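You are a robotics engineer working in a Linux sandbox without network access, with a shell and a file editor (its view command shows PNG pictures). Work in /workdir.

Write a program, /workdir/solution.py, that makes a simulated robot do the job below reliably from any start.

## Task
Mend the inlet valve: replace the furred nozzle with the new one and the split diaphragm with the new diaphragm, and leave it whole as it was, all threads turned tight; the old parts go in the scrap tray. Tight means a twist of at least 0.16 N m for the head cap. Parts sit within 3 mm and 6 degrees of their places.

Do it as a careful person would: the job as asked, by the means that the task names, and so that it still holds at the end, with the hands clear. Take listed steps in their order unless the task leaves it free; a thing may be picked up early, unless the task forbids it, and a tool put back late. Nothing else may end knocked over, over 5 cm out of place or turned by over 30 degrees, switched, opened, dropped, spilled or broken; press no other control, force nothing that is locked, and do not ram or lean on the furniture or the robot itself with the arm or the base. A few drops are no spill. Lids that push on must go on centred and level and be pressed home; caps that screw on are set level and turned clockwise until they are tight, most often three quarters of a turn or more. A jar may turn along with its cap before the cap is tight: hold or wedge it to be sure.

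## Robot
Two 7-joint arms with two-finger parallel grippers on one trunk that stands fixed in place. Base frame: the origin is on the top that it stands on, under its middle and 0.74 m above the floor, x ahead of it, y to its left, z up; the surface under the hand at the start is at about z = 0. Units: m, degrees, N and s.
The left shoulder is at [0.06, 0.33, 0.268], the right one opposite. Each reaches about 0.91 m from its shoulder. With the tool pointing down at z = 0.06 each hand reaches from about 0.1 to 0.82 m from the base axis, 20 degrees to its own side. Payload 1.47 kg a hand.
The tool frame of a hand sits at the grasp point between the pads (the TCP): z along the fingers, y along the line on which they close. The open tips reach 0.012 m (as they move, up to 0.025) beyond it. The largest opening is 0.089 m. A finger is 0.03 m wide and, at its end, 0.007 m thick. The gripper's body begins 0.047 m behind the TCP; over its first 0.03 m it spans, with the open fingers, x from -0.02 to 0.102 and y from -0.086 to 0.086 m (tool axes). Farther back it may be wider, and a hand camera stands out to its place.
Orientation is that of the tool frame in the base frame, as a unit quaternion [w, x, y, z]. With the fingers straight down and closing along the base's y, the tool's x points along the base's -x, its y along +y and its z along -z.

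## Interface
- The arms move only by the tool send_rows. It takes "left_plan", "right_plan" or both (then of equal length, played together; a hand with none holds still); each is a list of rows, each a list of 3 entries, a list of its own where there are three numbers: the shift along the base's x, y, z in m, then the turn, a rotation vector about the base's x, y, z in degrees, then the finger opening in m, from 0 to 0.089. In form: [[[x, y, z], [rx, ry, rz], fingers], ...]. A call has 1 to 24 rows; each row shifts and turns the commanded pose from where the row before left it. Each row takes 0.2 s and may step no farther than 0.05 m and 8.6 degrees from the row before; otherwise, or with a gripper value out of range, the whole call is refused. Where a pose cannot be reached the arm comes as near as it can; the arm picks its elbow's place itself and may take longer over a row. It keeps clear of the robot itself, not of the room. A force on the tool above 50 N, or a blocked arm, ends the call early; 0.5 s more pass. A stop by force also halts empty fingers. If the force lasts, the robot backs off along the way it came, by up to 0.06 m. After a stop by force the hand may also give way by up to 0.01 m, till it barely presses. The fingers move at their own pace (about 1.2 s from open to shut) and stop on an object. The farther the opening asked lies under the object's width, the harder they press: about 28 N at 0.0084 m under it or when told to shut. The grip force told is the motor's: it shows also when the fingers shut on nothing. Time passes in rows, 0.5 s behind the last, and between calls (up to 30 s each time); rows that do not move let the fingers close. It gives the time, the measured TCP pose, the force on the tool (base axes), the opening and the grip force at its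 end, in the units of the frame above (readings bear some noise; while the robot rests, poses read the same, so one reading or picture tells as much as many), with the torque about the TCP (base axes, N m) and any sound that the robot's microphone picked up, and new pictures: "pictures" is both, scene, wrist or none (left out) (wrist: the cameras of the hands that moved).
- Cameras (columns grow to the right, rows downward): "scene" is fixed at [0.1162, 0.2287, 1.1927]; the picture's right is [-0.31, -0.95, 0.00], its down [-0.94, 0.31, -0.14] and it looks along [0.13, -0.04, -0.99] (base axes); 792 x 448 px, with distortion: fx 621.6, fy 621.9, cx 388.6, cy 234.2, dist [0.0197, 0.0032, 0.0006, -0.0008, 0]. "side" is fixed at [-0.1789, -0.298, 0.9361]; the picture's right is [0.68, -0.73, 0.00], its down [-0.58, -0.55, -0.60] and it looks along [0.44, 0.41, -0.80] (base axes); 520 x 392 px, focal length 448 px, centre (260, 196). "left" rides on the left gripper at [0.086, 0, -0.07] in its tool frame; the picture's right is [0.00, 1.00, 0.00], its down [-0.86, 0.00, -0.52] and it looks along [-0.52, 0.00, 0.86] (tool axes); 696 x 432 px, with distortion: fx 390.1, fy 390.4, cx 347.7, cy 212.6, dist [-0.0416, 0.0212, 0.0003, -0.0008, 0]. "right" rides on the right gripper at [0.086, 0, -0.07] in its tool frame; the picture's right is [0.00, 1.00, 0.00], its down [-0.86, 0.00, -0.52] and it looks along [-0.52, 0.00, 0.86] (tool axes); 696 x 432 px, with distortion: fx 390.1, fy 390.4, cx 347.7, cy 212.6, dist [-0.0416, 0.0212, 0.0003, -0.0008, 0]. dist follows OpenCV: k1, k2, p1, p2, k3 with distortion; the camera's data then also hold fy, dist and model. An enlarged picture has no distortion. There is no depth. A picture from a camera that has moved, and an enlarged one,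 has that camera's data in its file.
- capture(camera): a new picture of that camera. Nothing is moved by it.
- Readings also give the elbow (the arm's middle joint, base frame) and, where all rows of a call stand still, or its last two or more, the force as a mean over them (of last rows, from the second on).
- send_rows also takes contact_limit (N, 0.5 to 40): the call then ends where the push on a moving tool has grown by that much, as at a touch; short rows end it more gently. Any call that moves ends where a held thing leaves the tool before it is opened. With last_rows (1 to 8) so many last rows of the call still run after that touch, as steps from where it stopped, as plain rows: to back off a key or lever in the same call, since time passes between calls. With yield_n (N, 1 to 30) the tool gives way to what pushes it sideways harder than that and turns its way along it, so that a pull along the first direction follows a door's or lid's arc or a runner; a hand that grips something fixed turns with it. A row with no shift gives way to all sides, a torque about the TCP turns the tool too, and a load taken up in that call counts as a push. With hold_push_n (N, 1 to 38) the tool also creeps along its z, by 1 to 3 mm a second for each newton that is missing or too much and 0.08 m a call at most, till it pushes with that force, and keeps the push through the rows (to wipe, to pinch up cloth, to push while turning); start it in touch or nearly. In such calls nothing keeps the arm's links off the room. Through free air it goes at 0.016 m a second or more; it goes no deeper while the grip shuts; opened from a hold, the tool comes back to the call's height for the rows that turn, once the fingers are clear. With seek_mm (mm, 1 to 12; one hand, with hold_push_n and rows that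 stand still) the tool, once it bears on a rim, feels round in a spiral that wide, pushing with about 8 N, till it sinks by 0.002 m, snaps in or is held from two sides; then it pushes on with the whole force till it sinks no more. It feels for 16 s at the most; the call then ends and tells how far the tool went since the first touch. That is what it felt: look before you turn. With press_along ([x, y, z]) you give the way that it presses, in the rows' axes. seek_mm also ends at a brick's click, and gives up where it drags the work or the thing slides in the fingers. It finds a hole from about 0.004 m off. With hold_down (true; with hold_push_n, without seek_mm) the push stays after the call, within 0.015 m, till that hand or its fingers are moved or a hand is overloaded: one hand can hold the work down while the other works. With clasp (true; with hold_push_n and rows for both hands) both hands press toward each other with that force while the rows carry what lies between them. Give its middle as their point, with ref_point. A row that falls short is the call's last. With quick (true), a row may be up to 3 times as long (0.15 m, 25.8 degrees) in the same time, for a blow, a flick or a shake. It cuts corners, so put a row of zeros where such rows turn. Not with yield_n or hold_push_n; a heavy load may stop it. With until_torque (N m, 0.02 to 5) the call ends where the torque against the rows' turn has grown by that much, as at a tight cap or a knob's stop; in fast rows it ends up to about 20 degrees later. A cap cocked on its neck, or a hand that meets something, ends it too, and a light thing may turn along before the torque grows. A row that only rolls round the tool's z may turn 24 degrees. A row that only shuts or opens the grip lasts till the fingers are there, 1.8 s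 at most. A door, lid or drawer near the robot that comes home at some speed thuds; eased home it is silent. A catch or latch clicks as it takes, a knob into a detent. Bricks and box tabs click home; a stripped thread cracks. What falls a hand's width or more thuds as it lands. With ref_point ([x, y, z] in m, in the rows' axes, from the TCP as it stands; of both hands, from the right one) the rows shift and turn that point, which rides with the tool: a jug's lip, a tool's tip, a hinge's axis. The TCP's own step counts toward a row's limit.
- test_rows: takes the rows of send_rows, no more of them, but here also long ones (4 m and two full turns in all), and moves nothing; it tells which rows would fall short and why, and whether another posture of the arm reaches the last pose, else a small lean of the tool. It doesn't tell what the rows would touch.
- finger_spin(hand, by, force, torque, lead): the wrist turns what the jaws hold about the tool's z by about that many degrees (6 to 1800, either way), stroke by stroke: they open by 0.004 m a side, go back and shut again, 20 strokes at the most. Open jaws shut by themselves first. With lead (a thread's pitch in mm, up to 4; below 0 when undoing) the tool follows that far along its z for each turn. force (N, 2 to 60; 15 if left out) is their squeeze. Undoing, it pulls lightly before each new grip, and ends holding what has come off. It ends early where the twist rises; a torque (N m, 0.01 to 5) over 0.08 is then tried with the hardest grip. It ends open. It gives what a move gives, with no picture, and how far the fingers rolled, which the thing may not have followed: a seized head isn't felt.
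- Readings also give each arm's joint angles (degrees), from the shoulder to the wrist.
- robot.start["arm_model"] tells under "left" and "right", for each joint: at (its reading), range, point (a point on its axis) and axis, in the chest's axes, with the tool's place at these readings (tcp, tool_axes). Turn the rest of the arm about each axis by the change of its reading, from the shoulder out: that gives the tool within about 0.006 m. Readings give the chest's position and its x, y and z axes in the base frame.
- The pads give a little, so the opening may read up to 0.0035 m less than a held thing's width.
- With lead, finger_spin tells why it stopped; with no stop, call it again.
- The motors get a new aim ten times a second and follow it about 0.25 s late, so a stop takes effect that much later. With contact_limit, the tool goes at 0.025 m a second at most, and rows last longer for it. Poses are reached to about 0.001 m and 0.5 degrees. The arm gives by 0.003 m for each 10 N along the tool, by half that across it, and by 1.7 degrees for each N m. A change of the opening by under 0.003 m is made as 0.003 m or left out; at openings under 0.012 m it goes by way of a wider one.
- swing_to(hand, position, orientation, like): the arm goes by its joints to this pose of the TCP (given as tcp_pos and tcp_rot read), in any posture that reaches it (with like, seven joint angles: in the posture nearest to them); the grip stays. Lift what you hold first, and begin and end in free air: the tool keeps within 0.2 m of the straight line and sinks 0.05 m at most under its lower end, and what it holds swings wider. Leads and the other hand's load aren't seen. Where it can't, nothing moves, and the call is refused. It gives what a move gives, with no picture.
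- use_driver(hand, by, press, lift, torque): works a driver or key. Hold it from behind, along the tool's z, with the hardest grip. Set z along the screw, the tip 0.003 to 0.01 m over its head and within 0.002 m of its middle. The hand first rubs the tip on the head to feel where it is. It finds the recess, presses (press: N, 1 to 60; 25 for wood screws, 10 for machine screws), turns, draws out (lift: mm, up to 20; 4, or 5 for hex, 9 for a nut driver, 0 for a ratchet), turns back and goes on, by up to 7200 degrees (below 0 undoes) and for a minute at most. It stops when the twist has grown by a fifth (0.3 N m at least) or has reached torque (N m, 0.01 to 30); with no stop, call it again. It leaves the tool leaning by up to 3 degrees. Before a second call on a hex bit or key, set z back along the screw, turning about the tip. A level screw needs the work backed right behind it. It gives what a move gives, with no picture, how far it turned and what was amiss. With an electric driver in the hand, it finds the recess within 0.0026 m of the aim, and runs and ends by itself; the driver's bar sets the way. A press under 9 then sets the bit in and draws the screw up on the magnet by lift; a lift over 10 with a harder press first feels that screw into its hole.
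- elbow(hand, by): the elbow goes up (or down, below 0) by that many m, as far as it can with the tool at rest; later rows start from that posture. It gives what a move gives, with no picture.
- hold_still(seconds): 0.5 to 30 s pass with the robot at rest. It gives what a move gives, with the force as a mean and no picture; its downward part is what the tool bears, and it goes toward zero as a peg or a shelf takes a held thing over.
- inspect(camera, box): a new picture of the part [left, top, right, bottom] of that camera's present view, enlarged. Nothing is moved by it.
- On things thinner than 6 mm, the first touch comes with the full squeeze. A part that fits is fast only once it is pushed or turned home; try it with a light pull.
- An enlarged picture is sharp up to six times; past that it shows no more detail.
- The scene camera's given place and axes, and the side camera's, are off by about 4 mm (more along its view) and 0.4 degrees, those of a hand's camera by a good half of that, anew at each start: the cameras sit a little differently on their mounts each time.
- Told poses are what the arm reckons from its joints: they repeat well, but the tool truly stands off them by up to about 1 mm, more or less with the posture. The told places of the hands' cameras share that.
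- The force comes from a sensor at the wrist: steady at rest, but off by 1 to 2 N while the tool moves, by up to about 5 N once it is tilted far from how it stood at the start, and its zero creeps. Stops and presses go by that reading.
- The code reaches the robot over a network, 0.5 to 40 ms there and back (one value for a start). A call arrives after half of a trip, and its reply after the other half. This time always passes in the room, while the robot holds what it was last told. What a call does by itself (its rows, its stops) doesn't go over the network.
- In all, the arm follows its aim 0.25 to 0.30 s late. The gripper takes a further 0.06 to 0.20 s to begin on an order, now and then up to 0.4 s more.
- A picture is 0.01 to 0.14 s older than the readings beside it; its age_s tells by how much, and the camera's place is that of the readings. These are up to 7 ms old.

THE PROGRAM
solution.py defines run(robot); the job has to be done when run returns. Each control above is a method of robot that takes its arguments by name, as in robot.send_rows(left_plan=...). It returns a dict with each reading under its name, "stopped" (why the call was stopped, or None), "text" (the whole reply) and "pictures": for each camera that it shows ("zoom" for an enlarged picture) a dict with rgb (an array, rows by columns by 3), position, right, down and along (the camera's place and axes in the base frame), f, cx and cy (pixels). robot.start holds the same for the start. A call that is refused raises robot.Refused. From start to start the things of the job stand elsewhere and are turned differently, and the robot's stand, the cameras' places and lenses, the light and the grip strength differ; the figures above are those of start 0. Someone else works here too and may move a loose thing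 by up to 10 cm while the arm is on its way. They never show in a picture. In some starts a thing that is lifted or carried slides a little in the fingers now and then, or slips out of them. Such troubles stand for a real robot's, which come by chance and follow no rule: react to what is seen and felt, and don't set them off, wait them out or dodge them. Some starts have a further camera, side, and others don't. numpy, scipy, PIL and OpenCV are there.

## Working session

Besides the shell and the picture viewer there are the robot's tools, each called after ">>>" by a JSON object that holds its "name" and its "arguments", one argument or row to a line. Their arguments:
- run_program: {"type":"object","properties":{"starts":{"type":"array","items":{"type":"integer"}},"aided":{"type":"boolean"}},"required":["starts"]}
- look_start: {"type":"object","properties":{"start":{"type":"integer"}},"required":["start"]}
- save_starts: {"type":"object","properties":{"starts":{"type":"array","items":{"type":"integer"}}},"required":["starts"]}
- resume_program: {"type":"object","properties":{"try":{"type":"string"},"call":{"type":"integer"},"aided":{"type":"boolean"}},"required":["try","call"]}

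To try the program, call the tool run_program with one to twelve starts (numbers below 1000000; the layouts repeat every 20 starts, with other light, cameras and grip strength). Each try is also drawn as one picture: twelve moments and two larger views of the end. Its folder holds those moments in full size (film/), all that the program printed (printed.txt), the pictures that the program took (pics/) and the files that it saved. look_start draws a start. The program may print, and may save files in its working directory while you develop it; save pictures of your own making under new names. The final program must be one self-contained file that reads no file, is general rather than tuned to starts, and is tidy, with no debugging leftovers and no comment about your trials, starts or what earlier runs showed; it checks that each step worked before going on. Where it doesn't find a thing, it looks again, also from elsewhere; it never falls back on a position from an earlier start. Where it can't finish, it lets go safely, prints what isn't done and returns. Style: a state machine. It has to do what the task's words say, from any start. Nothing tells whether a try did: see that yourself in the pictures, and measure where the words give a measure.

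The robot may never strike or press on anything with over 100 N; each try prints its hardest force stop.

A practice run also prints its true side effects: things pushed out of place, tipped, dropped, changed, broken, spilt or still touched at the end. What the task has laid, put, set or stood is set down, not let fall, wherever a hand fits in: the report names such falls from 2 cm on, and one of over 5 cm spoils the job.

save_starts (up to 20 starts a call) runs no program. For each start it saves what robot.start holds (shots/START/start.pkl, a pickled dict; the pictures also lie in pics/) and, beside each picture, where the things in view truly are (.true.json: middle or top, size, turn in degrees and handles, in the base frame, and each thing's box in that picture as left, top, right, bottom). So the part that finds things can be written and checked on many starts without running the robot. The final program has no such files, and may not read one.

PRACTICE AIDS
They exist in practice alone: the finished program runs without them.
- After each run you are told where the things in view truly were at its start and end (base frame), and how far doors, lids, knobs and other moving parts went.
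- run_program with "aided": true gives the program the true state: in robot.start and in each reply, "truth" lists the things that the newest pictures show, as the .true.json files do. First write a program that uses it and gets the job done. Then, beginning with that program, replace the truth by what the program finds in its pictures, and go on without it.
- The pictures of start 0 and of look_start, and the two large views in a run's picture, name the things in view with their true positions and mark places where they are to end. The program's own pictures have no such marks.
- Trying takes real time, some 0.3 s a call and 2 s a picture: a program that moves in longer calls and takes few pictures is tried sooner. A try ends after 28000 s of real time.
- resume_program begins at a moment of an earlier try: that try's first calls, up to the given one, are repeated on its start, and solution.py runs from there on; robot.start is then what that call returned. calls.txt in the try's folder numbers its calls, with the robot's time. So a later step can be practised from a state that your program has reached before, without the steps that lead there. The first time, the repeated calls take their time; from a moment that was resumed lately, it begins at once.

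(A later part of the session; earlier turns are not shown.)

View /tmp/a.png

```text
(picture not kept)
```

```bash
cd /workdir; cat src/p2*.py
```

```text
# --------------------------------------------------------------------------------------------- models
# The valve's frame lies on the table under the cap's axis, with the float towards -y.
# A loose part's frame lies at its foot, with z along its axis.

FORK = Shape(
    Box((-9.3, 9.3), (-68, -52), (79, 169)),
    Box((-9.4, -4.4), (-68, -52), (169, 184), bevel=0.8),
    Box((4.4, 9.4), (-68, -52), (169, 184), bevel=0.8),
    Box((-9, 9), (-72, -48), (163, 173), drawn=""))
BODY = Shape(
    Round(19.5, (90, 110), drawn=""),
    Round(21, (110, 122), drawn="side top"),
    Round(12.3, (122, 125.5), bore=6.3, drawn="top"))
BASE = Shape(
    Box((-45, 45), (-218, 50), (0, 6)),
    Round(21, (6, 8), drawn="top"),
    Round(19, (8, 24), drawn=""),
    Round(11, (24, 90), drawn="side"),
    Box((-5, 5), (0, 37), (50, 108), drawn=""),
    Box((-4, 4), (-52, 0), (72, 96), drawn=""),
    Round(8, (6, 105), at=(0, -155), drawn="side"),
    Box((-21, 21), (-190, -120), (105, 110)))
NOZZLE = Shape(
    Round(5.6, (0, 12.5), drawn="foot side"),
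    Round(8, (12.5, 22.6)),
    Round((8, 3.5), (22.6, 27), bore=1.5, drawn="side top"))
RING = Shape(
    Round(19.2, (0, 19), bore=13),
    Round(19.5, (19, 22), bore=16.5, drawn="side top"))
DIAPHRAGM = Shape(
    Round(16, (0, 3)),
    Round(6, (3, 13)))
CAP = Shape(
    Round(25.5, (0, 33), drawn="foot"),
    Round((25.5, 23.6), (33, 37.5), drawn="top"),
    Round(11, (37.5, 48.5)),
    Round(3.5, (48.5, 58.5), drawn="foot side"),
    Round((3.5, 2.7), (58.5, 59.2), drawn="top"))
PIN = Shape(
    Round(6.4, (0, 14)),
    Round(2.5, (14, 38.5), drawn="foot side"),
    Round((2.5, 1.2), (38.5, 42), drawn="side top"))
FLOAT = Box((-38.5, 55), (-27, 27), (0, 53), bevel=10)
FLOAT_ARM = Shape(
    FLOAT,
    Box((-153, 19.5), (-4.05, 4.05), (63, 72.8), bevel=0.7),
    Box((-95, -79), (-4.05, 4.05), (60, 74.2), bevel=0.7),
    Box((1, 15), (-3.5, 3.5), (53, 63), drawn=""))
TRAY = Shape(
    Box((-75, 75), (-55, 55), (0, 4), drawn=""),
    *(Box((-75, 75), (side * 52, side * 55), (0, 30), drawn="x") for side in (-1, 1)),
    *(Box((side * 72, side * 75), (-55, 55), (0, 30), drawn="y") for side in (-1, 1)))
BLOCK = Shape(Box((-55, 55), (-30, 30), (0, 18)))
LEAFLET = Shape(
    Box((-210, 210), (-96, 96), (0, 2), drawn="x y"),
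    Box((-210, 210), (0, 2), (0, 297), frame=shift(y=-96 * MM) @ turn(X, -27)),
    Box((-142, 142), (-20, 96), (0, 130), drawn=""))
ROBOT = Shape(
    Round(52, (0, 95)),
    Box((-110, 75), (-26, 26), (90, 112)),
    Box((-28, 15), (-20, 20), (0, 700), frame=shift(z=0.11) @ turn(Y, -12)),
    *(Round(radius, z, at=(60, side * 330)) for side in (-1, 1) for radius, z in ((65, (0, 12)), (52, (12, 330)))))
WALL = Shape(Box((0, 100), (-1000, 1000), (0, 1000), drawn=""))
PALM = Shape(
    Box((-24, 24), (-50, 50), (-75, -47)),
    Box((-38, 38), (-48, 48), (-150, -75)),
    Box((-58, -30), (-25, 25), (-112, -73)),
    Box((68, 104), (-16, 16), (-90, -52)),
    Box((30, 86), (-6, 6), (-125, -75)),
    Round(45, (-290, -150)))


def fingertip(opening):
    """How far the fingertips reach beyond the TCP."""
    return np.interp(opening / MM, (0, 13, 20, 30, 40, 55, 70, 89),
                     (23.8, 25.0, 24.8, 24.6, 23.8, 21.7, 18.3, 11.1)) * MM


@lru_cache(maxsize=None)
def fingers(opening):
    """Both fingers in the tool's frame: pad, backing plate, rib, hinge and links."""
    gap, tip = opening / 2 / MM, fingertip(opening) / MM
    return Shape(*(Box((-half, half), (side * inner, side * outer), z, drawn=drawn)
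                   for side in (-1, 1) for half, inner, outer, z, drawn in (
        (15, gap, gap + 2, (tip - 39, tip - 1), "x z"),
        (16, gap + 2, gap + 7, (tip - 40, tip), "x z"),
        (10, gap + 7, gap + 13, (tip - 40, tip - 11), ""),
        (12, gap + 2, gap + 21, (tip - 55, tip - 35), ""),
        (10, gap + 2, 50 + 0.82 * gap, (-75, tip - 48), ""))))


class Seat(NamedTuple):
    """A part's place in the valve, in the valve's frame."""
    pose: np.ndarray
    depth: float                  # how far the part goes in
    play: float                   # how far from its place it may show
    host: Shape                   # what shows where the seat is
    mouth: tuple                  # the middle of the seat's opening
    way: np.ndarray = Z           # the direction in which the part comes out
    sight: tuple = (0.015, 0.0)   # the tool's x and y at which the mouth shows past the held part
    short: float = 5 * MM         # how far short of its place a touch may come when the part is in
    askew: float = 0.0            # the tilt, in degrees, that shows it to be caught on the rim, if that can happen
    lean: float = 90.0            # how far the tool may lean for the camera still to judge where the seat is


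NOZZLE_POSE, RING_POSE, DIAPHRAGM_POSE, CAP_POSE = (shift(z=z * MM) for z in (113, 122, 141, 112.4))
FLOAT_POSE = shift(0, -0.147, 0.110) @ turn(Z, -90)
PIN_POSE = shift(-0.0245, -0.06, 0.177) @ turn(Y, 90)
CAP_TURNS, CAP_LEAD = 4, 2.5 * MM

NOZZLE_SEAT = Seat(NOZZLE_POSE, 12 * MM, 2 * MM, BODY, (0, 0, 0.125))
RING_SEAT = Seat(RING_POSE, 18 * MM, 2 * MM, Shape(*BODY.solids, *NOZZLE.at(NOZZLE_POSE)), (0, 0, 0.125))
DIAPHRAGM_SEAT = Seat(DIAPHRAGM_POSE, 3 * MM, 2.2 * MM, Shape(*RING.at(RING_POSE)), (0, 0, 0.144), askew=3.7, lean=35)
CAP_SEAT = Seat(raised(CAP_POSE, CAP_TURNS * CAP_LEAD), 32 * MM, 4.5 * MM,
                Shape(*BODY.solids, *RING.at(RING_POSE), *DIAPHRAGM.at(DIAPHRAGM_POSE)), (0, 0, 0.144))
FLOAT_SEAT = Seat(FLOAT_POSE, 14 * MM, 3 * MM, FORK, (0, -0.06, 0.18), sight=(0.06, 0.03))
PIN_SEAT = Seat(PIN_POSE, 27 * MM, 2.5 * MM,
                Shape(*FORK.solids, *FLOAT_ARM.at(FLOAT_POSE)[1:]), (0, -0.06, 0.18), way=-X, short=2 * MM)
TRAY_FLOOR = 4 * MM
STAND = Shape(*BASE.solids, *BODY.solids, *FORK.solids)
WHOLE_VALVE = Shape(*STAND.solids, *CAP.at(CAP_POSE), *FLOAT_ARM.at(FLOAT_POSE), *PIN.at(PIN_POSE))


class Thing:
    """Something on the table, and where it is believed to be.

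    colour is that of its patch, which is the whole shape unless given. outline is a solid whose top is
    looked for while the thing stands upright.
    """

    def __init__(self, name, shape, colour, outline=None, patch=None):
        self.name, self.shape, self.colour, self.outline = name, shape, colour, outline
        self.patch = patch or shape
        self.radius = length(shape.size) / 2
        self.slack = (max(self.radius / 15 / MM, 4),) * 2 + (0, 0, 0, 3)    # for a fit where it is believed to rest
        self.pose = None
        self.measured = False     # whether the pose is good enough to work by

    @property
    def middle(self):
        return apply(self.pose, self.shape.middle)


class Grip:
    """A way to hold a part; sizes are given in mm.

    In the given frame the fingers close along y on a width, between two heights, and enough of that span
    should lie on the pads. The tool comes from above, turned about y by one of the pitches and about z by
    one of the flips, at places that are step apart. The hand has to keep off the solid avoid. When held,
    the width reads less by give.
    """

    def __init__(self, width, between, enough, frame=np.eye(4), pitches=range(-180, 180, 15), flips=(0,), step=3,
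                 avoid=None, give=0.5):
        self.width, self.between, self.enough, self.step = (np.multiply(v, MM) for v in (width, between, enough, step))
        self.frame, self.pitches, self.flips, self.avoid = frame, pitches, flips, avoid
        self.opening, self.squeeze = self.width + 13 * MM, max(self.width - 10 * MM, 3 * MM)
        self.held, self.soft = self.width - give * MM, give > 1


def by_the_ends(shape):
    return Grip(shape.size[2] / MM, (-2, 2), 4, shift(*shape.middle) @ turn(Y, -90) @ turn(Z, 90), (0,), (0, 180))


class Kind(NamedTuple):
    """A kind of loose part. Tilts are in degrees, about y for a round part and about x for the float arm."""
    shape: Shape
    seat: Seat
    grips: tuple             # the usual one first
    rests: tuple             # the tilts at which it lies still, the usual one first
    tips: tuple = ()         # tilts from which it falls into its usual rest
    is_round: bool = True
    patch: Shape = None


KINDS = {
    "nozzle": Kind(NOZZLE, NOZZLE_SEAT,
                   (Grip(16, (12.5, 22.5), 9), Grip(16, (12.5, 22.5), 9, pitches=(-30, -26, 26, 30), step=1),
                    by_the_ends(NOZZLE)), (0, 90)),
    "ring": Kind(RING, RING_SEAT, (Grip(39, (0, 22), 14), by_the_ends(RING)), (0, 90, 180), (30,)),
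    "diaphragm": Kind(DIAPHRAGM, DIAPHRAGM_SEAT,
                      (Grip(12, (3, 13), 7, avoid=DIAPHRAGM.solids[0], give=1.5), Grip(32, (0, 3), 3, give=4.5)),
                      (0, 135, 180), (50,)),
    "cap": Kind(CAP, CAP_SEAT, (Grip(51, (4, 33), 22), by_the_ends(CAP)), (0, 90), (30,)),
    "pin": Kind(PIN, PIN_SEAT, (Grip(13, (0, 14), 11), by_the_ends(PIN)), (90, 0), (50,)),
    "float": Kind(FLOAT_ARM, FLOAT_SEAT,
                  (Grip(54, (12, 43), 20, np.eye(4), (-15, 0, 15), (0, 180), avoid=FLOAT_ARM.solids[1]),
                   *(Grip(9.8, (-4, 4), 8, shift(-0.06, 0, 0.068) @ turn(X, side), (0,), (0, 180), avoid=FLOAT)
                     for side in (-90, 90)),
                   *(Grip(53, (-15, 15), 16, shift(0.037, 0, 0.0265) @ turn(X, side), (0,), (0, 180),
                          avoid=FLOAT_ARM.solids[1]) for side in (-90, 90))),
                  (0, 90, 139), (26,), is_round=False, patch=Shape(FLOAT))}


class Part(Thing):
    """A loose part of the valve."""

    def __init__(self, name, kind, colour):
        self.kind = kind = KINDS[kind]
        super().__init__(name, kind.shape, colour, patch=kind.patch)
        self.seat, self.is_round = kind.seat, kind.is_round
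        self.grip = kind.grips[0]     # the grip in use
        self.fitted = False           # whether it is in its seat
        self.suspect = False          # whether it has to come out of its seat to be fitted anew
        self.remedy = None            # the state that it has to go through before it can go where it belongs
        self.misses = 0               # how often in a row it has not been got off the table
        self.sought = []              # the points at which it has been looked for in vain

    def alike(self, pose):
        """All poses in which it looks the same as in this one."""
        if not self.is_round:
            return pose[None]
        axis = pose[:3, 2]
        level = unit(np.cross(Z, axis) if 1 < angle(axis, Z) < 179 else np.cross(axis, X))
        pose = pose.copy()
        pose[:3, :2] = np.column_stack([np.cross(level, axis), level])
        return np.array([pose @ turn(Z, spin) for spin in range(0, 360, 15)])

    def resting(self, tilts, yaws=range(0, 360, 15)):
        """Its poses on the table, with its middle over the origin, when tipped either way by each of the tilts."""
        poses = [turn(Z, yaw) @ turn(Y if self.is_round else X, tilt) @ shift(*-self.shape.middle)
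                 for tilt in sorted({wrapped(side * tilt) for tilt in tilts for side in (-1, 1)}) for yaw in yaws]
        return [raised(pose, -apply(pose, self.shape.corners)[:, 2].min()) for pose in poses]

    def settled(self, pose, levels):
        """The pose made exact where the part seems to lie still on one of the levels, or None."""
        middle, pose = apply(pose, self.shape.middle), self.alike(pose)[0]
        rest = min(self.resting(self.kind.rests, [0]), key=lambda rest: angle(rest[2, :3], pose[2, :3]))
        up, height = pose[:3, :3] @ rest[2, :3], apply(rest, self.shape.middle)[2]
        level = min(levels, key=lambda level: abs(level + height - middle[2]))
        if angle(up, Z) > 7 or abs(level + height - middle[2]) > 4 * MM:
            return None
        return placed((*middle[:2], level + height), aligning(up, Z) @ pose) @ shift(*-self.shape.middle)
```

```bash
cd /workdir; cat src/p6*.py
```

```text
# -------------------------------------------------------------------------------------------- finding

STATIONS = ((-20, 0.46), (0, 0.22), (60, 0.38))    # azimuth inwards and radius of the survey's pictures
NOOKS = np.array([(0, -0.155, 0.11),               # on the float's shelf and on the plate, in the valve's frame
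                  *((x, y, 0) for y in np.linspace(-0.2, 0.02, 5) for x in (-0.022, 0.022))])


def attitudes(part, point, views, blobs):
    """Poses near the point in which a part's patch would show as these blobs: the best few, and those of each rest."""
    axis, tilts = (Y, range(0, 181, 15)) if part.is_round else (X, (-139, -90, 0, 90, 139))
    slope = np.vstack([(view.project(point + np.eye(3) * MM) - view.project(point)).T / MM for view in views])
    centres = np.concatenate([blob.mean(0) for blob in blobs])
    matches = []
    for tilt, yaw in itertools.product(tilts, range(0, 360, 15)):
        if part.is_round and yaw and not tilt % 180:
            continue
        pose = shift(*point) @ turn(Z, yaw) @ turn(axis, tilt) @ shift(*-part.patch.middle)
        for _ in range(3):
            masks = [view.silhouette([(part.patch, pose)]) for view in views]
            moments = [cv2.moments(mask.astype(np.uint8)) for mask in masks]
            shown = np.array([m[key] / max(m["m00"], 1) for m in moments for key in ("m10", "m01")])
            pose = shift(*np.linalg.lstsq(slope, centres - shown, rcond=None)[0]) @ pose
        shared = [mask[blob[:, 1], blob[:, 0]].sum() for mask, blob in zip(masks, blobs)]
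        overlap = sum(both / (m["m00"] + len(blob) - both) for both, m, blob in zip(shared, moments, blobs))
        sunk = max(-apply(pose, part.shape.corners)[:, 2].min() - 2 * MM, 0)
        matches.append((overlap - 30 * sunk, tilt, pose))
    poses, taken = [], Counter()
    for _, tilt, pose in sorted(matches, key=lambda match: -match[0]):
        if len(poses) < 5 or (abs(tilt) in part.kind.rests and taken[tilt] < 4):
            poses.append(pose)
            taken[tilt] += 1
    return poses


class Bench:
    """The things on the table, the hands, and the looking that tells where the things are."""

    def __init__(self, robot):
        self.hands = [Hand(robot, side) for side in ("right", "left")]
        self.valve = Thing("valve", STAND, "blue", BASE.solids[0], Shape(FLOAT_ARM.at(FLOAT_POSE)[0]))
        self.tray = Thing("scrap tray", TRAY, "red", Box((-74, 74), (-54, 54), (0, 30)))
        self.block = Thing("spares block", BLOCK, "wood", BLOCK.solids[0])
        self.leaflet = Thing("leaflet", LEAFLET, "white", LEAFLET.solids[0], Shape(LEAFLET.solids[1]))
        self.wall = Thing("wall", WALL, "white")
        self.old_nozzle = Part("furred nozzle", "nozzle", "brown")
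        self.new_nozzle = Part("new nozzle", "nozzle", "red")
        self.ring = Part("seat ring", "ring", "pale")
        self.old_diaphragm = Part("split diaphragm", "diaphragm", "grey")
        self.new_diaphragm = Part("new diaphragm", "diaphragm", "black")
        self.cap = Part("head cap", "cap", "white")
        self.float = Part("float arm", "float", "blue")
        self.pin = Part("pivot pin", "pin", "orange")
        self.spares = [self.new_nozzle, self.new_diaphragm]
        self.scrap = [self.old_nozzle, self.old_diaphragm]
        self.parts = [self.old_nozzle, self.new_nozzle, self.ring, self.old_diaphragm, self.new_diaphragm,
                      self.cap, self.float, self.pin]     # in the order in which they go on
        self.things = [self.valve, self.tray, self.block, self.leaflet, self.wall, *self.parts]
        self.overview = []                             # the last views of the whole table
        self.bare = np.zeros(PLAN.shape[:2], bool)     # where the plan shows bare table
        self.extent = PLAN[[0, -1], [0, -1]]           # two opposite corners of the table

    def scene(self, *without):
        left_out = [*without, *(hand.load for hand in self.hands)]
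        return [(ROBOT, np.eye(4))] + [(thing.shape, thing.pose) for thing in self.things
                                       if thing.pose is not None and thing not in left_out]

    def planner(self, hand, *without):
        return Planner(hand, self.scene(*without))

    def holder(self, part):
        return next((hand for hand in self.hands if hand.load is part), None)

    def best_hand(self, plan):
        """The hand for which plan(hand) gives the cheapest result, and that result, which may be None."""
        offers = [(*plan(hand), hand) for hand in [hand for hand in self.hands if hand.load] or self.hands]
        result, _, hand = min(offers, key=lambda offer: offer[1] + 0.5 * offer[2].idle)
        return hand, result

    def park(self, hand):
        if not hand.idle:
            hand.go(self.planner(hand).path(hand.home))

    def travel(self, hand, goal, *onward):
        """Takes a hand to a pose through free air, if it can reach that and the poses that are to follow."""
        for other in self.hands:
            if other is not hand:
                self.park(other)
        path = self.planner(hand).path(goal)
        if not hand.can_follow(path, onward):
            hand.arm.refused += [goal, *onward]
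            raise Trouble(f"the {hand.side} hand cannot reach its goal")
        hand.go(path)

    def view_of(self, point, radius, margin, earlier=()):
        """A view of a ball round the point, from whichever hand gets the better one."""
        hiders = self.scene(*(thing for thing in self.things if not thing.measured))
        hand, pose = self.best_hand(lambda hand: self.planner(hand).outlook(point, radius, earlier, hiders))
        if pose is None:
            raise Trouble("no camera can be brought to look there")
        if not hand.load:
            hand.opening = LOOKING
        self.travel(hand, pose)
        return hand.look(point, radius + margin)

    def tour(self):
        """Views of the whole table, from high above all things. The cameras are calibrated on the way."""
        views = []
        for hand in reversed(self.hands):
            if hand.load:
                continue
            hand.opening, seen = LOOKING, []
            for azimuth, radius in STATIONS:
                self.travel(hand, hand.arm.pose(azimuth * hand.arm.inward, radius, 0.46, 0, 0, -10))
                seen.append(hand.look())
            views += hand.calibrate(seen)
        self.overview = views
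        return views

    def colouring(self, thing, pose, views):
        """How much of a thing's patch has its colour in the views, were it at that pose."""
        scene = self.scene(thing)
        shares = [view.filling(thing.patch, pose, thing.colour, scene) for view in views]
        shares = [share for share in shares if share is not None]
        return float(np.mean(shares)) if shares else 0.0

    def sighting(self, thing, pose, views, slack, frame=None):
        """The fit of a thing near a pose, with its merit: what its edges and its colour say for it.

        The float arm's long edges fit wherever it lies along them, so it is judged by its weakest freedom.
        Only a step in its rim tells the ring's top from its foot; it is upside down if that is clearly missing.
        """
        fit = Fit(thing.shape, pose, views, slack, self.scene(thing), frame)
        if thing is self.ring and abs(fit.pose[2, 2]) > 0.9:
            other = Fit(RING, fit.pose @ shift(z=RING.size[2]) @ turn(X, 180), views, slack, fit.scene, frame)
            upside_down, upright = sorted((fit, other), key=lambda each: each.pose[2, 2])
            upside_down.support *= 0.8
            fit = max(upright, upside_down, key=lambda each: each.support)
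        edges = fit.weakest if thing is self.float else fit.support
        fit.merit = edges * np.sqrt(min(self.colouring(thing, fit.pose, views) / 0.6, 1.0))
        return fit

    def locate(self, thing, views):
        """Looks for an upright thing all over the views. Tells whether it was found."""
        places = sorted(upright_places(thing.outline, views, 8), key=lambda p: -self.colouring(thing, p, views))
        fits = [self.sighting(thing, place, views, (10, 10, 0, 0, 0, 3)) for place in places[:3]]
        rough = max(fits, key=lambda fit: fit.merit).pose
        fits += [self.sighting(thing, rough @ turn(Z, flip), views, (20, 20, 0, 0, 0, 3)) for flip in (0, 180)]
        best = max(fits, key=lambda fit: fit.merit)
        thing.measured = best.merit > 0.4
        if thing.measured:
            thing.pose = best.pose
        return thing.measured

    def map_table(self, views):
        """Finds where the table is bare and where it ends. A wall is taken to stand behind it."""
        votes = 0.0
        for view in views:
            open_to_view = view.unscreened & ~view.silhouette(self.scene())
            votes += on_plan(view, np.where(view.coloured("table"), 1, -1).astype(np.float32) * open_to_view, 0.0)
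        self.bare = cv2.medianBlur((votes > 0.3).astype(np.uint8), 7) > 0
        if self.bare.mean() < 0.1:
            raise Trouble("the table does not show")
        self.extent = np.percentile(PLAN[self.bare], (0.02, 99.98), axis=0)
        self.wall.pose = shift(self.extent[1, 0])

    def shun(self, place):
        """Notes that the table is not bare at a place."""
        self.bare &= np.linalg.norm(PLAN - place[:2, 3], axis=2) > 0.04

    def spots(self, part, tilts, above=0.0):
        """Places for a part on bare table, well away from all other things and near the valve."""
        free = self.bare.astype(np.uint8)
        for shape, pose in self.scene(part):
            for hull in shape.hulls:
                cv2.fillConvexPoly(free, cv2.convexHull(cells(apply(pose, hull))), 0)
        room = cv2.distanceTransform(free, cv2.DIST_L2, 5) * CELL
        grid = PLAN[::7, ::7][room[::7, ::7] > 0.03]
        turned = part.resting(tilts)
        outline = part.shape.skin(length(part.shape.size) / 6)
        clear = np.array([sample(room, cells(apply(pose, outline)[None, :, :2] + grid[:, None])).min(1)
                          for pose in turned]).T
        tools = np.array([shift(*point) @ turn(X, 180) for point in grid])
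        reach = np.min([hand.arm.awkwardness(tools, spun=False) + hand.idle for hand in self.hands], 0)
        reach += 20 * np.maximum(0.25 - np.linalg.norm(grid, axis=1), 0)
        costs = (np.maximum(0.085 - clear, 0) / 0.025 + np.where(clear < 0.02, np.inf, 0)
                 + (reach + 2 * np.linalg.norm(grid - self.valve.pose[:2, 3], axis=1))[:, None])
        poses, prices = [], []
        while len(poses) < 8 * len(turned) and np.isfinite(costs).any():
            k = np.argmin(costs.min(1))
            poses += [shift(*grid[k], above) @ pose for pose in turned]
            prices += list(costs[k])
            costs[np.linalg.norm(grid - grid[k], axis=1) < 0.07] = np.inf
        if not poses:
            raise Trouble(f"there is no room on the table for the {part.name}")
        return Places(np.array(poses), np.array(prices))

    def patches(self, part, view, height):
        """The patches in a view that may be the part at that height: their places, pixels and likelihoods."""
        floors = [self.valve, self.block, self.tray, *(other for other in self.parts if other.fitted)]
        masked = (view.silhouette(self.scene(part, *(floor for floor in floors if floor.colour != part.colour)), 3)
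                  | view.silhouette(self.scene(part), 3, above=height + 0.025))
        ground = (view.coloured("table") | view.coloured("wood")).astype(np.float32)
        found = []
        for pixels in view.blobs(part.colour, masked):
            centre = pixels.mean(0)
            point = view.on_level(centre, height)[0]
            size = len(pixels) / view.scale(point) ** 2 / (0.75 * np.sort(part.patch.size)[1:].prod())
            if 0.15 < size < 2.0 and (point[:2] > self.extent[0]).all() and (point[:2] < self.extent[1]).all():
                around = centre + Round.circle(0.75 * part.patch.size.max() * view.scale(point), 0, 24)[:, :2]
                found.append((point, pixels, min(size, 1 / size) * (0.1 + sample(ground, around).mean())))
        return found

    def candidates(self, part, views):
        """Points on the table where the part may lie, the likeliest first."""
        height = part.patch.size.min() / 2
        found = [(point, odds) for view in views for point, _, odds in self.patches(part, view, height)]
        points = []
        while found:
            point, _ = max(found, key=lambda a: a[1] + sum(b[1] for b in found if length(a[0] - b[0]) < 0.03))
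            found = [other for other in found if length(other[0] - point) > 0.04]
            points.append(point)
        return points

    def measure(self, part, pose, views):
        """The fit of a part near a pose: lying still, unless it shows much better tilted or off the ground."""
        fit = self.sighting(part, pose, views, (3, 3, 3, 10, 10, 0 if part.is_round else 10), pose)
        rest = part.settled(fit.pose, self.levels(apply(fit.pose, part.shape.middle)))
        if rest is not None and self.sighting(part, rest, views, (3, 3, 3, 0, 0, 3)).merit > 0.8 * fit.merit:
            fit.pose = rest
        else:
            fit.merit *= 0.9
        if Obstacles([(BASE, self.valve.pose)]).clearance(apply(fit.pose, part.shape.corners)) < -4 * MM:
            fit.merit *= 0.3
        return fit

    def examine(self, part, about):
        """Measures a part that may lie about a point, from two sides. Tells whether it is there.

        Its patches of colour suggest how it lies. Where they fail, each way of lying still is tried on the edges.
        """
        point, views, blobs, fits = about, [], [], []
        for margin in (0.035, 0.02):
            views.append(self.view_of(point, part.radius, margin, [view.eye for view in views]))
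            if patches := self.patches(part, views[-1], point[2]):
                point, pixels, _ = max(patches, key=lambda patch: patch[2] / (0.03 + length(patch[0] - point)))
                blobs.append(pixels)
        if len(blobs) == len(views):
            fits = [self.measure(part, pose, views) for pose in attitudes(part, point, views, blobs)]
        for fit in fits:
            fit.merit *= np.mean([view.silhouette([(part.shape, fit.pose)], 3)[blob[:, 1], blob[:, 0]].mean()
                                  for view, blob in zip(views, blobs)])
        if all(fit.merit < 0.5 for fit in fits):
            rests = [shift(*(about - apply(rest, part.patch.middle))[:2], self.levels(about)[0]) @ rest
                     for rest in part.resting(part.kind.rests, range(0, 180 if part.is_round else 360, 30))]
            rough = [self.sighting(part, rest, views, (40, 40, 0, 0, 0, 20)) for rest in rests]
            fits += [self.measure(part, fit.pose, views) for fit in rough if fit.merit > 0.55 and fit.share > 0.4]
        best = max(fits, key=lambda fit: fit.merit, default=None)
        if best and best.merit > 0.35:
            part.pose, part.measured, part.sought = best.pose, True, []
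        else:
            part.sought.append(about)
        return part.measured

    def levels(self, point):
        """The heights on which a part may stand at a point: the valve's plate, the tray, the table or the block."""
        for thing in (self.valve, self.tray):
            slab = thing.shape.solids[0]
            if thing.measured and (np.abs(apply(inverse(thing.pose @ slab.frame), point)) < slab.half)[:2].all():
                return [2 * slab.half[2]]
        return [0.0, BLOCK.high[2]]

    def seat_of(self, part):
        """The part's pose in its seat, and the direction in which it comes out."""
        return self.valve.pose @ part.seat.pose, self.valve.pose[:3, :3] @ part.seat.way

    def askew(self, part, home, views):
        if not part.seat.askew:
            return False
        fit = Fit(part.shape, home, views, (4, 4, 0, 8, 8, 0), self.scene(part))
        return angle(fit.pose[:3, 2], home[:3, 2]) > part.seat.askew

    def check_seat(self, part, views):
        """Notes from some views whether a part is in its seat, and whether it is home there."""
        home, _ = self.seat_of(part)
        fit = self.sighting(part, home, views, part.slack)
        host = Fit(part.seat.host, self.valve.pose, views, (3, 3, 0, 0, 0, 0), [(part.shape, fit.pose)])
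        error = apart(fit.pose, host.pose @ part.seat.pose if host.support > 0.5 and host.share > 0.3 else home)
        part.fitted = part.measured = fit.merit > 0.35 and error < 6 * MM
        part.suspect = part.fitted and (error > part.seat.play or self.askew(part, home, views))
        if part.suspect and len(views) > 1:
            fit = Fit(part.shape, fit.pose, views, (3, 3, 3, 10, 10, 0), self.scene(part))
        if part.fitted:
            part.pose = fit.pose if part.suspect else home

    def find_on_valve(self, part, point):
        """Looks for a part that was last known near the valve's top: in its seat, part way in, or lying there."""
        home, way = self.seat_of(part)
        self.check_seat(part, [self.view_of(apply(home, part.shape.middle), part.radius, 0.01)])
        if not part.measured and self.examine(part, point):
            offset = part.pose[:3, 3] - home[:3, 3]
            out, tilt = offset @ way, angle(part.pose[:3, 2], home[:3, 2])
            part.fitted = length(offset - out * way) < 4 * MM and out < part.seat.depth + 3 * MM and tilt < 12
            part.suspect = part.fitted and out > 3 * MM

    def search(self, part, points):
        """Examines a few of the points, first those at which the part has been sought least."""
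        points.sort(key=lambda point: sum(length(point - other) < 0.03 for other in part.sought))
        return any(self.examine(part, point) for point in points[:4])

    def find(self, part):
        """Looks for a part round where it last was, then all over the table, and closely in the valve's nooks."""
        part.fitted, height = False, part.patch.size.min() / 2
        if part.pose is None:
            points = self.candidates(part, self.overview)
        else:
            last = part.middle
            if length(last - apply(self.seat_of(part)[0], part.shape.middle)) < 0.1:
                self.find_on_valve(part, last)
            if part.measured:
                return
            under = np.array([*last[:2], height])
            points = [*self.candidates(part, [self.view_of(under, 0.12, 1.0)])[:3], under]
        nooks = [apply(self.valve.pose, nook + height * Z) for nook in NOOKS]
        if not (self.search(part, points) or self.search(part, self.candidates(part, self.tour())[:3] + nooks)):
            raise Trouble(f"the {part.name} is nowhere to be seen")

    def in_tray(self, part):
        local = apply(inverse(self.tray.pose), part.middle)
        return bool((np.abs(local) < TRAY.high).all())

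    def neighbours(self, part):
        """The loose parts that lie near enough to this one to be in a hand's way."""
        return [other for other in self.parts if other is not part and not other.fitted
                and length(other.middle - part.middle) < other.radius + 0.05]
```

```bash
cd /workdir; cat src/p3*.py; cat dev/lib.py
```

```text
# --------------------------------------------------------------------------------------------- vision

# Limits of redness, blueness and lightness. The first two are log ratios to green, less those of the table.
COLOURS = {
    "table": ((-0.045, 0.045), (-0.08, 0.06), (3.5, 9.0)),
    "wood": ((0.01, 0.12), (-0.25, -0.03), (3.5, 9.0)),
    "brown": ((0.06, 0.5), (-0.13, 0.1), (2.8, 5.1)),
    "red": ((0.3, 9.0), (-0.3, 0.4), (0.0, 9.0)),
    "orange": ((0.25, 9.0), (-9.0, -0.08), (0.0, 9.0)),
    "blue": ((-9.0, -0.22), (0.28, 9.0), (0.0, 9.0)),
    "pale": ((-0.08, -0.022), (-0.02, 0.125), (4.0, 9.0)),
    "grey": ((-0.07, 0.2), (0.03, 0.135), (3.4, 5.0)),
    "white": ((-0.085, -0.015), (0.04, 0.17), (4.3, 9.0)),
    "black": ((-0.2, 0.03), (0.08, 0.4), (0.0, 4.5))}
FAINT_EDGE = 0.012


def sample(image, pixels):
    """The image's values at an array of pixels with two or three dimensions."""
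    grid = np.asarray(pixels, np.float32)
    if grid.ndim == 2:
        return sample(image, grid[:, None])[:, 0]
    return cv2.remap(image, grid, None, cv2.INTER_LINEAR)


def tones(rgb):
    """Redness, blueness and lightness of each pixel."""
    level = np.log(cv2.blur(rgb.astype(np.float32), (3, 3)) + 8)
    return np.dstack([level[..., 0] - level[..., 1], level[..., 2] - level[..., 1], level.mean(2)])


def edge_map(rgb):
    """Thin edges: for each pixel its strength, 0 to 1, times the cosine and sine of twice its direction."""
    level = cv2.GaussianBlur(np.log(rgb.astype(np.float32) + 30), (0, 0), 1.1)
    dx, dy = cv2.Sobel(level, -1, 1, 0, scale=1 / 8), cv2.Sobel(level, -1, 0, 1, scale=1 / 8)
    double = np.dstack([(dx * dx - dy * dy).mean(2), (2 * dx * dy).mean(2)])
    power = np.hypot(double[..., 0], double[..., 1])
    across = np.arctan2(double[..., 1], double[..., 0]) / 2
    step = np.dstack([np.cos(across), np.sin(across)])
    grid = np.dstack(np.meshgrid(np.arange(rgb.shape[1]), np.arange(rgb.shape[0])))
    ridge = (power >= sample(power, grid + step)) & (power > sample(power, grid - step))
    return double * (ridge / (power + FAINT_EDGE ** 2))[..., None]


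def doubled(normals):
    return np.column_stack([2 * normals[:, 0] ** 2 - 1, 2 * normals[:, 0] * normals[:, 1]])


class View:
    """A picture and the pose of its camera. screen is what of the robot stands in the way, and tint is the
    redness and blueness of the table in this camera."""

    def __init__(self, picture, pose=None, screen=(), tint=(0.0, 0.0)):
        self.rgb, self.screen, self.tint = picture["rgb"], list(screen), tint
        told = np.column_stack([picture[key] for key in ("right", "down", "along", "position")])
        self.pose = np.vstack([told, [0, 0, 0, 1]]) if pose is None else pose
        self.eye = self.pose[:3, 3]
        self.focal = np.array([picture["f"], picture.get("fy", picture["f"])], float)
        self.centre = np.array([picture["cx"], picture["cy"]], float)
        self.dist = np.array(picture.get("dist", np.zeros(5)), float)
        self.size = np.array(self.rgb.shape[1::-1])

    def project(self, points):
        local = apply(inverse(self.pose), points)
        x, y = (local[..., k] / np.maximum(local[..., 2], MM) for k in (0, 1))
        k1, k2, p1, p2, k3 = self.dist
        r2 = np.minimum(x * x + y * y, 1.5)
        scale = 1 + r2 * (k1 + r2 * (k2 + r2 * k3)) + np.clip(2 * p1 * y + 2 * p2 * x, -0.1, 0.1)
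        return np.stack([x * scale + p2 * r2, y * scale + p1 * r2], -1) * self.focal + self.centre

    def on_level(self, pixels, height):
        """Where the rays through the pixels meet the level plane at that height."""
        lens = np.array([[self.focal[0], 0, self.centre[0]], [0, self.focal[1], self.centre[1]], Z])
        flat = cv2.undistortPoints(np.asarray(pixels, float).reshape(-1, 1, 2), lens, self.dist)[:, 0]
        rays = np.column_stack([flat, np.ones(len(flat))]) @ self.pose[:3, :3].T
        return self.eye + rays * ((height - self.eye[2]) / np.minimum(rays[:, 2:], -0.02))

    def scale(self, point):
        """Pixels to the metre at a point."""
        return self.focal[0] / max((point - self.eye) @ self.pose[:3, 2], 0.03)

    def frames(self, points):
        pixels = self.project(points)
        return ((pixels > 3) & (pixels < self.size - 4)).all(-1)

    def shows(self, points, scene=()):
        seen = self.frames(points)
        seen[seen] = ~hidden(points[seen], self.eye, self.screen + list(scene))
        return seen

    @cached_property
    def edges(self):
        return edge_map(self.rgb)

    @cached_property
    def tones(self):
        return tones(self.rgb)

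    @cached_property
    def unscreened(self):
        return ~self.silhouette(self.screen, grow=4)

    def coloured(self, colour):
        low, high = np.array(COLOURS[colour]).T + (*self.tint, 0.0)
        return cv2.inRange(self.tones, low, high) > 0

    def silhouette(self, scene, grow=0, above=-np.inf):
        """A mask of the scene, or of those of its solids that rise above a height."""
        mask = np.zeros(self.size[::-1], np.uint8)
        for shape, pose in scene:
            for hull in shape.hulls:
                points = apply(pose, hull)
                points = points[(points - self.eye) @ self.pose[:3, 2] > 5 * MM]
                if len(points) > 2 and points[:, 2].max() > above:
                    pixels = np.clip(self.project(points), -8000, 8000).round().astype(np.int32)
                    cv2.fillConvexPoly(mask, cv2.convexHull(pixels), 1)
        return (cv2.dilate(mask, np.ones((2 * grow + 1,) * 2, np.uint8)) if grow else mask) > 0

    def filling(self, shape, pose, colour, scene=()):
        """The part of the shape's visible surface that has the colour, or None where too little shows."""
        points = apply(pose, shape.skin(length(shape.size) / 25))
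        points = points[self.shows(points, [(shape, pose), *scene])]
        if len(points) < 12:
            return None
        return float(sample(self.coloured(colour).astype(np.float32), self.project(points)).mean())

    def blobs(self, colour, masked):
        """The pixels of each patch of that colour. A dark colour is also told from shadows by darker limits."""
        coloured = self.coloured(colour) & self.unscreened & ~masked
        lightest, blobs = COLOURS[colour][2][1], []
        for limit in lightest - np.arange(0.0, 1.0, 0.3 if lightest < 5 else 1.0):
            mask = (coloured & (self.tones[..., 2] < limit)).astype(np.uint8)
            for operation in (cv2.MORPH_OPEN, cv2.MORPH_CLOSE):
                mask = cv2.morphologyEx(mask, operation, np.ones((3, 3), np.uint8))
            labels = ndimage.label(mask)[0]
            blobs += [np.column_stack(cells[::-1]) for cells in ndimage.value_indices(labels, ignore_value=0).values()]
        return blobs


class Trace:
    """The visible edges of a shape in one view, and how they move there along six freedoms."""

    def __init__(self, view, shape, pose, scene, freedoms):
        self.view = view
        middle = apply(pose, shape.middle)
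        self.window = max(1.0, 0.15 * MM * view.scale(middle))
        step = max(4 / view.scale(middle), length(shape.size) / 90)
        points, tangents = shape.edges(apply(inverse(pose), view.eye), step)
        points, tangents = apply(pose, points), tangents @ pose[:3, :3].T
        own = ~hidden(points, view.eye, [(shape, pose)])
        seen = own & view.shows(points, scene)
        self.count, self.share = int(seen.sum()), seen.sum() / max(own.sum(), 1)
        points, tangents = points[seen], tangents[seen]
        self.pixels = view.project(points)
        along = unit(view.project(points + 0.1 * MM * tangents) - self.pixels)
        self.normals = np.column_stack([-along[:, 1], along[:, 0]])
        self.double = doubled(self.normals)
        self.motion = np.stack([(view.project(apply(freedoms(0.01 * step), points)) - self.pixels) * 100
                                for step in np.eye(6)], -1)
        self.slope = np.einsum("ni,nik->nk", self.normals, self.motion)

    def agreement(self, edges, pixels):
        """How strong an edge of the right direction lies at each of an (edge point, place) array of pixels."""
        found = sample(edges, pixels)
        along = np.einsum("nmi,ni->nm", found, self.double)
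        return np.maximum(2 * along - np.hypot(found[..., 0], found[..., 1]), 0.0)

    def profile(self, reach):
        offsets = np.arange(-np.ceil(reach), np.ceil(reach) + 1)
        pixels = self.pixels[:, None] + offsets[:, None] * self.normals[:, None]
        return offsets, self.agreement(self.view.edges, pixels)


class Fit:
    """Fits a shape to the edges in some views, starting from a rough pose.

    slack is how far that pose may be off: three shifts in mm and three turns in degrees, along the axes
    of the given frame. Afterwards pose is the result, share the part of the shape's edges that could be
    seen, support the part of those that the pictures show, and weakest the same for the least borne-out freedom.
    """

    def __init__(self, shape, pose, views, slack, scene=(), frame=None):
        self.shape, self.views, self.scene = shape, views, list(scene)
        self.pose, self.slack, self.offset = pose, np.array(slack, float), np.zeros(6)
        self.axes = np.eye(3) if frame is None else frame[:3, :3]
        self.share = self.support = self.weakest = 0.0
        window = self.search()
        for window in (window, window / 2, 1.0):
            self.refine(window)
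        self.judge()

    def freedoms(self, step):
        middle, step = apply(self.pose, self.shape.middle), step * self.slack
        return shift(*(middle + self.axes @ step[:3] * MM)) @ turn(self.axes @ step[3:]) @ shift(*-middle)

    def traces(self):
        traces = [Trace(view, self.shape, self.pose, self.scene, self.freedoms) for view in self.views]
        return [trace for trace in traces if trace.count >= 8]

    def move(self, step):
        self.pose = self.freedoms(step) @ self.pose
        self.offset = self.offset + step

    def search(self):
        """Tries a grid of poses on blurred edges and takes the best. Gives the grid's step in pixels."""
        traces = self.traces()
        if not traces:
            return 1.0
        slope = np.vstack([trace.slope for trace in traces])
        directions = np.linalg.svd(slope, full_matrices=False)[2]
        travel = 0.7 * np.percentile(np.abs(slope @ directions.T), 97, axis=0)
        step = 1.5
        while np.prod(2 * np.round(travel / step) + 1) > 2500:
            step *= 1.15
        ticks = [np.arange(-n, n + 1) * step / max(t, step) for t, n in zip(travel, np.round(travel / step))]
        grid = np.stack(np.meshgrid(*ticks), -1).reshape(-1, 6) @ directions
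        score = np.zeros(len(grid))
        for trace in traces:
            blurred = cv2.GaussianBlur(trace.view.edges, (0, 0), step)
            pixels = trace.pixels[:, None] + np.einsum("nik,mk->nmi", trace.motion, grid)
            score += np.minimum(trace.agreement(blurred, pixels), 0.4 / step).sum(0)
        self.move(grid[np.argmax(score * np.exp(-0.06 * (grid ** 2).sum(1)))])
        return 1.5 * step

    def refine(self, widest):
        """Least squares, each edge point drawn to the edges in a window that narrows."""
        traces = self.traces()
        profiles = [trace.profile(3 * max(widest, trace.window) + 2) for trace in traces]
        step = np.zeros(6)
        for narrowing in np.geomspace(1.0, 0.5, 8):
            matrix, pull = 4 * np.eye(6), -4 * self.offset
            for trace, (offsets, strength) in zip(traces, profiles):
                window = max(widest * narrowing, trace.window)
                near = strength * np.exp(-0.5 * ((offsets - (trace.slope @ step)[:, None]) / window) ** 2)
                mass = near.sum(1) + 1e-9
                weight = mass / (mass + 0.3) * min(1.0, 120 / trace.count) / window ** 2
                matrix += trace.slope.T @ (trace.slope * weight[:, None])
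                pull += trace.slope.T @ (weight * (near @ offsets) / mass)
            step = np.linalg.solve(matrix, pull)
        self.move(step)

    def judge(self):
        traces = self.traces()
        if traces:
            found = np.concatenate([trace.profile(1.5 * trace.window)[1].sum(1) > 0.3 for trace in traces])
            weights = np.linalg.svd(np.vstack([trace.slope for trace in traces])[:, self.slack > 0], False)[0][found]
            self.support, self.weakest = float(found.mean()), float(np.linalg.eigvalsh(weights.T @ weights)[0])
            self.share = float(max(trace.share for trace in traces))


CELL = 3 * MM
PLAN = np.dstack(np.meshgrid(np.arange(-0.05, 0.85, CELL), np.arange(-0.7, 0.75, CELL)))


def cells(points):
    """The column and row on the plan of each point."""
    return ((points[..., :2] - PLAN[0, 0]) / CELL).round().astype(np.int32)


def on_plan(view, image, height):
    """An image from a view redrawn on the table's plan, as if all that it shows lay at that height."""
    return sample(image, view.project(np.dstack([PLAN, np.full(PLAN.shape[:2], height)])))


def upright_places(outline, views, count):
    """The likeliest poses on the table for a thing with this outline, a solid whose top is looked for."""
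    height = outline.frame[2, 3] + outline.half[2]
    edges, cover = 0.0, 0.0
    for view in views:
        known = cv2.erode(on_plan(view, view.unscreened.astype(np.float32), height), np.ones((5, 5))) > 0.99
        edges = edges + edge_map(on_plan(view, view.rgb, height)) * known[..., None]
        cover = cover + known
    edges = cv2.GaussianBlur((edges / np.sqrt(np.maximum(cover, 1))[..., None]).astype(np.float32), (0, 0), 1.2)
    points, tangents = Shape(outline).edges(outline.frame[:3, 3] + Z, CELL)
    top = (points[:, 2] > height - 0.5 * MM) & (np.abs(tangents[:, 2]) < 0.5)
    points, tangents = points[top] - outline.frame[:3, 3], tangents[top]
    reach = int(length(outline.half) / CELL) + 2
    yaws = [0.0] if isinstance(outline, Round) else np.arange(0, 180, np.degrees(2.5 / reach))
    best, best_yaw = np.zeros(PLAN.shape[:2], np.float32), np.zeros(PLAN.shape[:2])
    for yaw in yaws:
        spin = turn(Z, yaw)
        columns, rows = (apply(spin, points)[:, :2] / CELL + reach).round().astype(int).T
        kernel = np.zeros((2 * reach + 1, 2 * reach + 1, 2), np.float32)
        kernel[rows, columns] = -doubled(apply(spin, tangents))
        score = sum(cv2.filter2D(edges[..., k], -1, kernel[..., k], borderType=cv2.BORDER_CONSTANT) for k in (0, 1))
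        best_yaw[score > best] = yaw
        best = np.maximum(best, score)
    places = []
    for _ in range(count):
        cell = np.unravel_index(np.argmax(best), best.shape)
        best[np.linalg.norm(PLAN - PLAN[cell], axis=2) < 0.02] = 0
        places += [shift(*PLAN[cell]) @ turn(Z, best_yaw[cell] + flip) @ shift(*-outline.frame[:2, 3])
                   for flip in ((0,) if len(yaws) == 1 else (0, 180))]
    return places
import sys, json, glob, pickle, time, os
import numpy as np, cv2
src=''.join(open(f).read() for f in sorted(glob.glob('/workdir/src/p[1-9]*.py')))
exec(compile(src,'solution','exec'),globals())
np.set_printoptions(precision=2,suppress=True,linewidth=170)
def pic(f):
    c=json.load(open(f[:-4]+'.json')); c['rgb']=cv2.imread(f)[:,:,::-1].copy(); return c
def load(run,n):
    return pic(glob.glob(f'/workdir/runs/{run}*/pics/{n:03d}_*.png')[0])
def draw(view,scene,sc=1.0,gamma=1.0,occ=None):
    im=(255*(view.rgb[:,:,::-1]/255.)**gamma).astype(np.uint8)
    im=cv2.resize(im,None,fx=sc,fy=sc,interpolation=cv2.INTER_CUBIC)
    for shape,pose in scene:
        m=apply(pose,shape.middle)
        try: p,_=shape.edges(apply(inverse(pose),view.eye),max(5/sc/view.scale(m),0.0002))
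        except ValueError: continue
        p=apply(pose,p); ok=view.shows(p,scene if occ is None else occ)
        for u,v in (view.project(p[ok])+0.5)*sc-0.5:
            cv2.circle(im,(int(u*16),int(v*16)),10,(0,255,0),-1,cv2.LINE_AA,4)
    return im
def mont(ims,cols,f='/tmp/a.png'):
    h=max(i.shape[0] for i in ims); w=max(i.shape[1] for i in ims)
    ims=[cv2.copyMakeBorder(i,0,h-i.shape[0],0,w-i.shape[1],0) for i in ims]
    while len(ims)%cols: ims.append(ims[0]*0)
    cv2.imwrite(f,np.vstack([np.hstack(ims[i:i+cols]) for i in range(0,len(ims),cols)]))
def rel(a,b):
    return np.r_[(b[:3,3]-a[:3,3])*1000,turn_between(a,b)]
def survey_dir(n): return f'/workdir/runs/{"011" if n<10 else "012"}_start{n}'
def truth(n):
    T={}
    for f in glob.glob(f'/workdir/shots/{n}/pics/*.true.json'):
        for t in json.load(open(f))['things']:
            if 'centre' in t or t['name'] not in T: T[t['name']]=t
    return T
NOM=shift(0.086,0,-0.070)@turn(Y,-31.13)@turn(Z,90)
TOLD={'left':shift(0.0857,0.0003,-0.0702)@turn(Y,-31.13)@turn(Z,90),'right':shift(0.0857,0.0003,-0.0707)@turn(Y,-31.13)@turn(Z,90)}
_m={}
def mount(n,h):
    if (n,h) not in _m:
        fs=sorted(glob.glob(f'{survey_dir(n)}/pics/*_{h}.png'))[:3]
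        f=Fit(fingers(0.0888),np.eye(4),[View(pic(x),NOM) for x in fs],(8,8,8,.3,.3,.3))
        _m[n,h]=inverse(f.pose)@NOM
    return _m[n,h]
def cview(p,n,h,g=None):
    tcp=View(p).pose@inverse(TOLD[h])
    v=View(p,tcp@mount(n,h),[] if g is None else [(fingers(g),tcp)]); v.tcp=tcp
    return v
def escore(view,shape,pose,scene,sig_mm):
    m=apply(pose,shape.middle); sc=view.scale(m)
    p,t=shape.edges(apply(inverse(pose),view.eye),max(4/sc,0.0005))
    if not len(p): return 0
    p,t=apply(pose,p),t@pose[:3,:3].T
    ok=view.shows(p,list(scene)+[(shape,pose)]); p,t=p[ok],t[ok]
    if len(p)<3: return 0
    px=view.project(p); a=unit(view.project(p+1e-4*t)-px); n=np.column_stack([-a[:,1],a[:,0]])
    d=np.column_stack([2*n[:,0]**2-1,2*n.prod(1)])
    s=max(0.8,sig_mm*MM*sc); o=np.arange(-np.ceil(3*s),np.ceil(3*s)+1)
    f=sample(view.edges,px[:,None]+o[:,None]*n[:,None])
    e=np.maximum(2*np.einsum('nmi,ni->nm',f,d)-np.hypot(f[...,0],f[...,1]),0)
    return (np.minimum((e*np.exp(-.5*(o/s)**2)).sum(1),0.8)-0.25).sum()
def tune(make,P,items,sweeps=((0.8,1.0),(0.4,0.4),(0.25,0.15)),slack=(2,2,2,.3,.3,.3),fixed=()):
    """items: list of [view,pose,scene]"""
    for sig,st in sweeps:
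        for it in items:
            if slack: it[1]=Fit(make(**P),it[1],[it[0]],it[3] if len(it)>3 else slack,it[2]).pose
        for k in P:
            if k in fixed: continue
            vals=P[k]+st*np.arange(-3,4)
            sc=[sum(escore(it[0],make(**{**P,k:x}),it[1],it[2],sig) for it in items) for x in vals]
            P[k]=round(float(vals[np.argmax(np.array(sc)-0.01*np.abs(np.arange(-3,4)))]),2)
        print(P,round(max(sc)),flush=True)
    return P
_truth=truth
def truth(n):
    T=_truth(n)
    for k,nm,x,y,a in ((0,'leaflet',.519,.473,-89),(0,'spares block',.267,.379,-100),(6,'leaflet',.521,.479,-74),(2,'spares block',.172,.263,-117),(4,'spares block',.198,-.029,-95),(5,'spares block',.267,.333,-66),(11,'spares block',.294,.161,-89),(12,'spares block',.305,.164,-81),(15,'spares block',.189,.075,-127),(16,'spares block',.233,.2,-63),(18,'spares block',.266,.246,-63)):
        if k==n: T[nm]={'centre':[x,y,0],'yaw':a}
    if 'centre' not in T['scrap tray']: T['scrap tray']['centre']=T['scrap tray']['top']
    return T
def tpose(t): return shift(*t['centre'][:2])@turn(Z,t['yaw'])
def sviews(n):
    out=[]
    for h in ('left','right'):
        for f in sorted(glob.glob(f'{survey_dir(n)}/pics/*_{h}.png'))[:3]: out.append(cview(pic(f),n,h,0.0888))
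    return out

def tinted(vs):
    for grp in (vs[:len(vs)//2],vs[len(vs)//2:]):
        t=np.median(np.vstack([v.tones[v.unscreened][::7] for v in grp]),0)[:2]
        for v in grp: v.tint=t
    return vs

def _mk(enc):
    out=[]
    for n,d in enc:
        o=object.__new__({'Box':Box,'Round':Round}[n]); o.__dict__.update(d); out.append(o)
    return Shape(*out)
class Rec:
    def __init__(s,run):
        s.d=sorted(glob.glob(f'/workdir/runs/{run}*'))[-1] if not run.startswith('/') else run
        s.f=pickle.load(open(s.d+'/fits.pkl','rb'))
        kf=s.d+'/keys.pkl'
        if not os.path.exists(kf): pickle.dump({int(cv2.imread(f).sum()):f for f in glob.glob(s.d+'/pics/*.png')},open(kf,'wb'))
        s.keys=pickle.load(open(kf,'rb'))
    def __getitem__(s,k):
        r=dict(s.f[k]); r['shape']=_mk(r['shape']); r['scene']=[(_mk(x),q) for x,q in r['scene']]
        r['views']=[View(pic(s.keys[v['key']]),v['pose'],[(_mk(x),q) for x,q in v['screen']],v['tint']) for v in r['views']]
        r['frame']=np.eye(4); r['frame'][:3,:3]=r['axes']
        return r
def show(r,pose=None,sc=0.6,gamma=0.7,tag=''):
    out=[]
    for v in r['views']:
        sp=[(r['shape'],r['pose'] if pose is None else pose)]
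        im=draw(v,sp,sc,gamma,sp+r['scene']); cv2.putText(im,tag,(3,14),0,0.5,(0,255,255),1); out.append(im)
    return out
def restore(run,key):
    d=pickle.load(open(sorted(glob.glob(f'/workdir/runs/{run}*'))[-1]+'/snaps.pkl','rb'))[key]
    class R: Refused=Trouble
    r=R(); r.start=d['start']; job=Job(r); b=job.bench; b.bare=d['bare']
    b.extent = np.percentile(PLAN[b.bare], (0.02, 99.98), axis=0)
    if len(d['things']) == 12: d['things'].insert(4, dict(pose=shift(b.extent[1, 0])))
    for t,x in zip(b.things+b.hands,d['things']+d['hands']): t.__dict__.update(x)
    for h in b.hands: h.pose=h.aim; h.load=next((p for p in b.parts if p.name==h.load),None)
    return job
```

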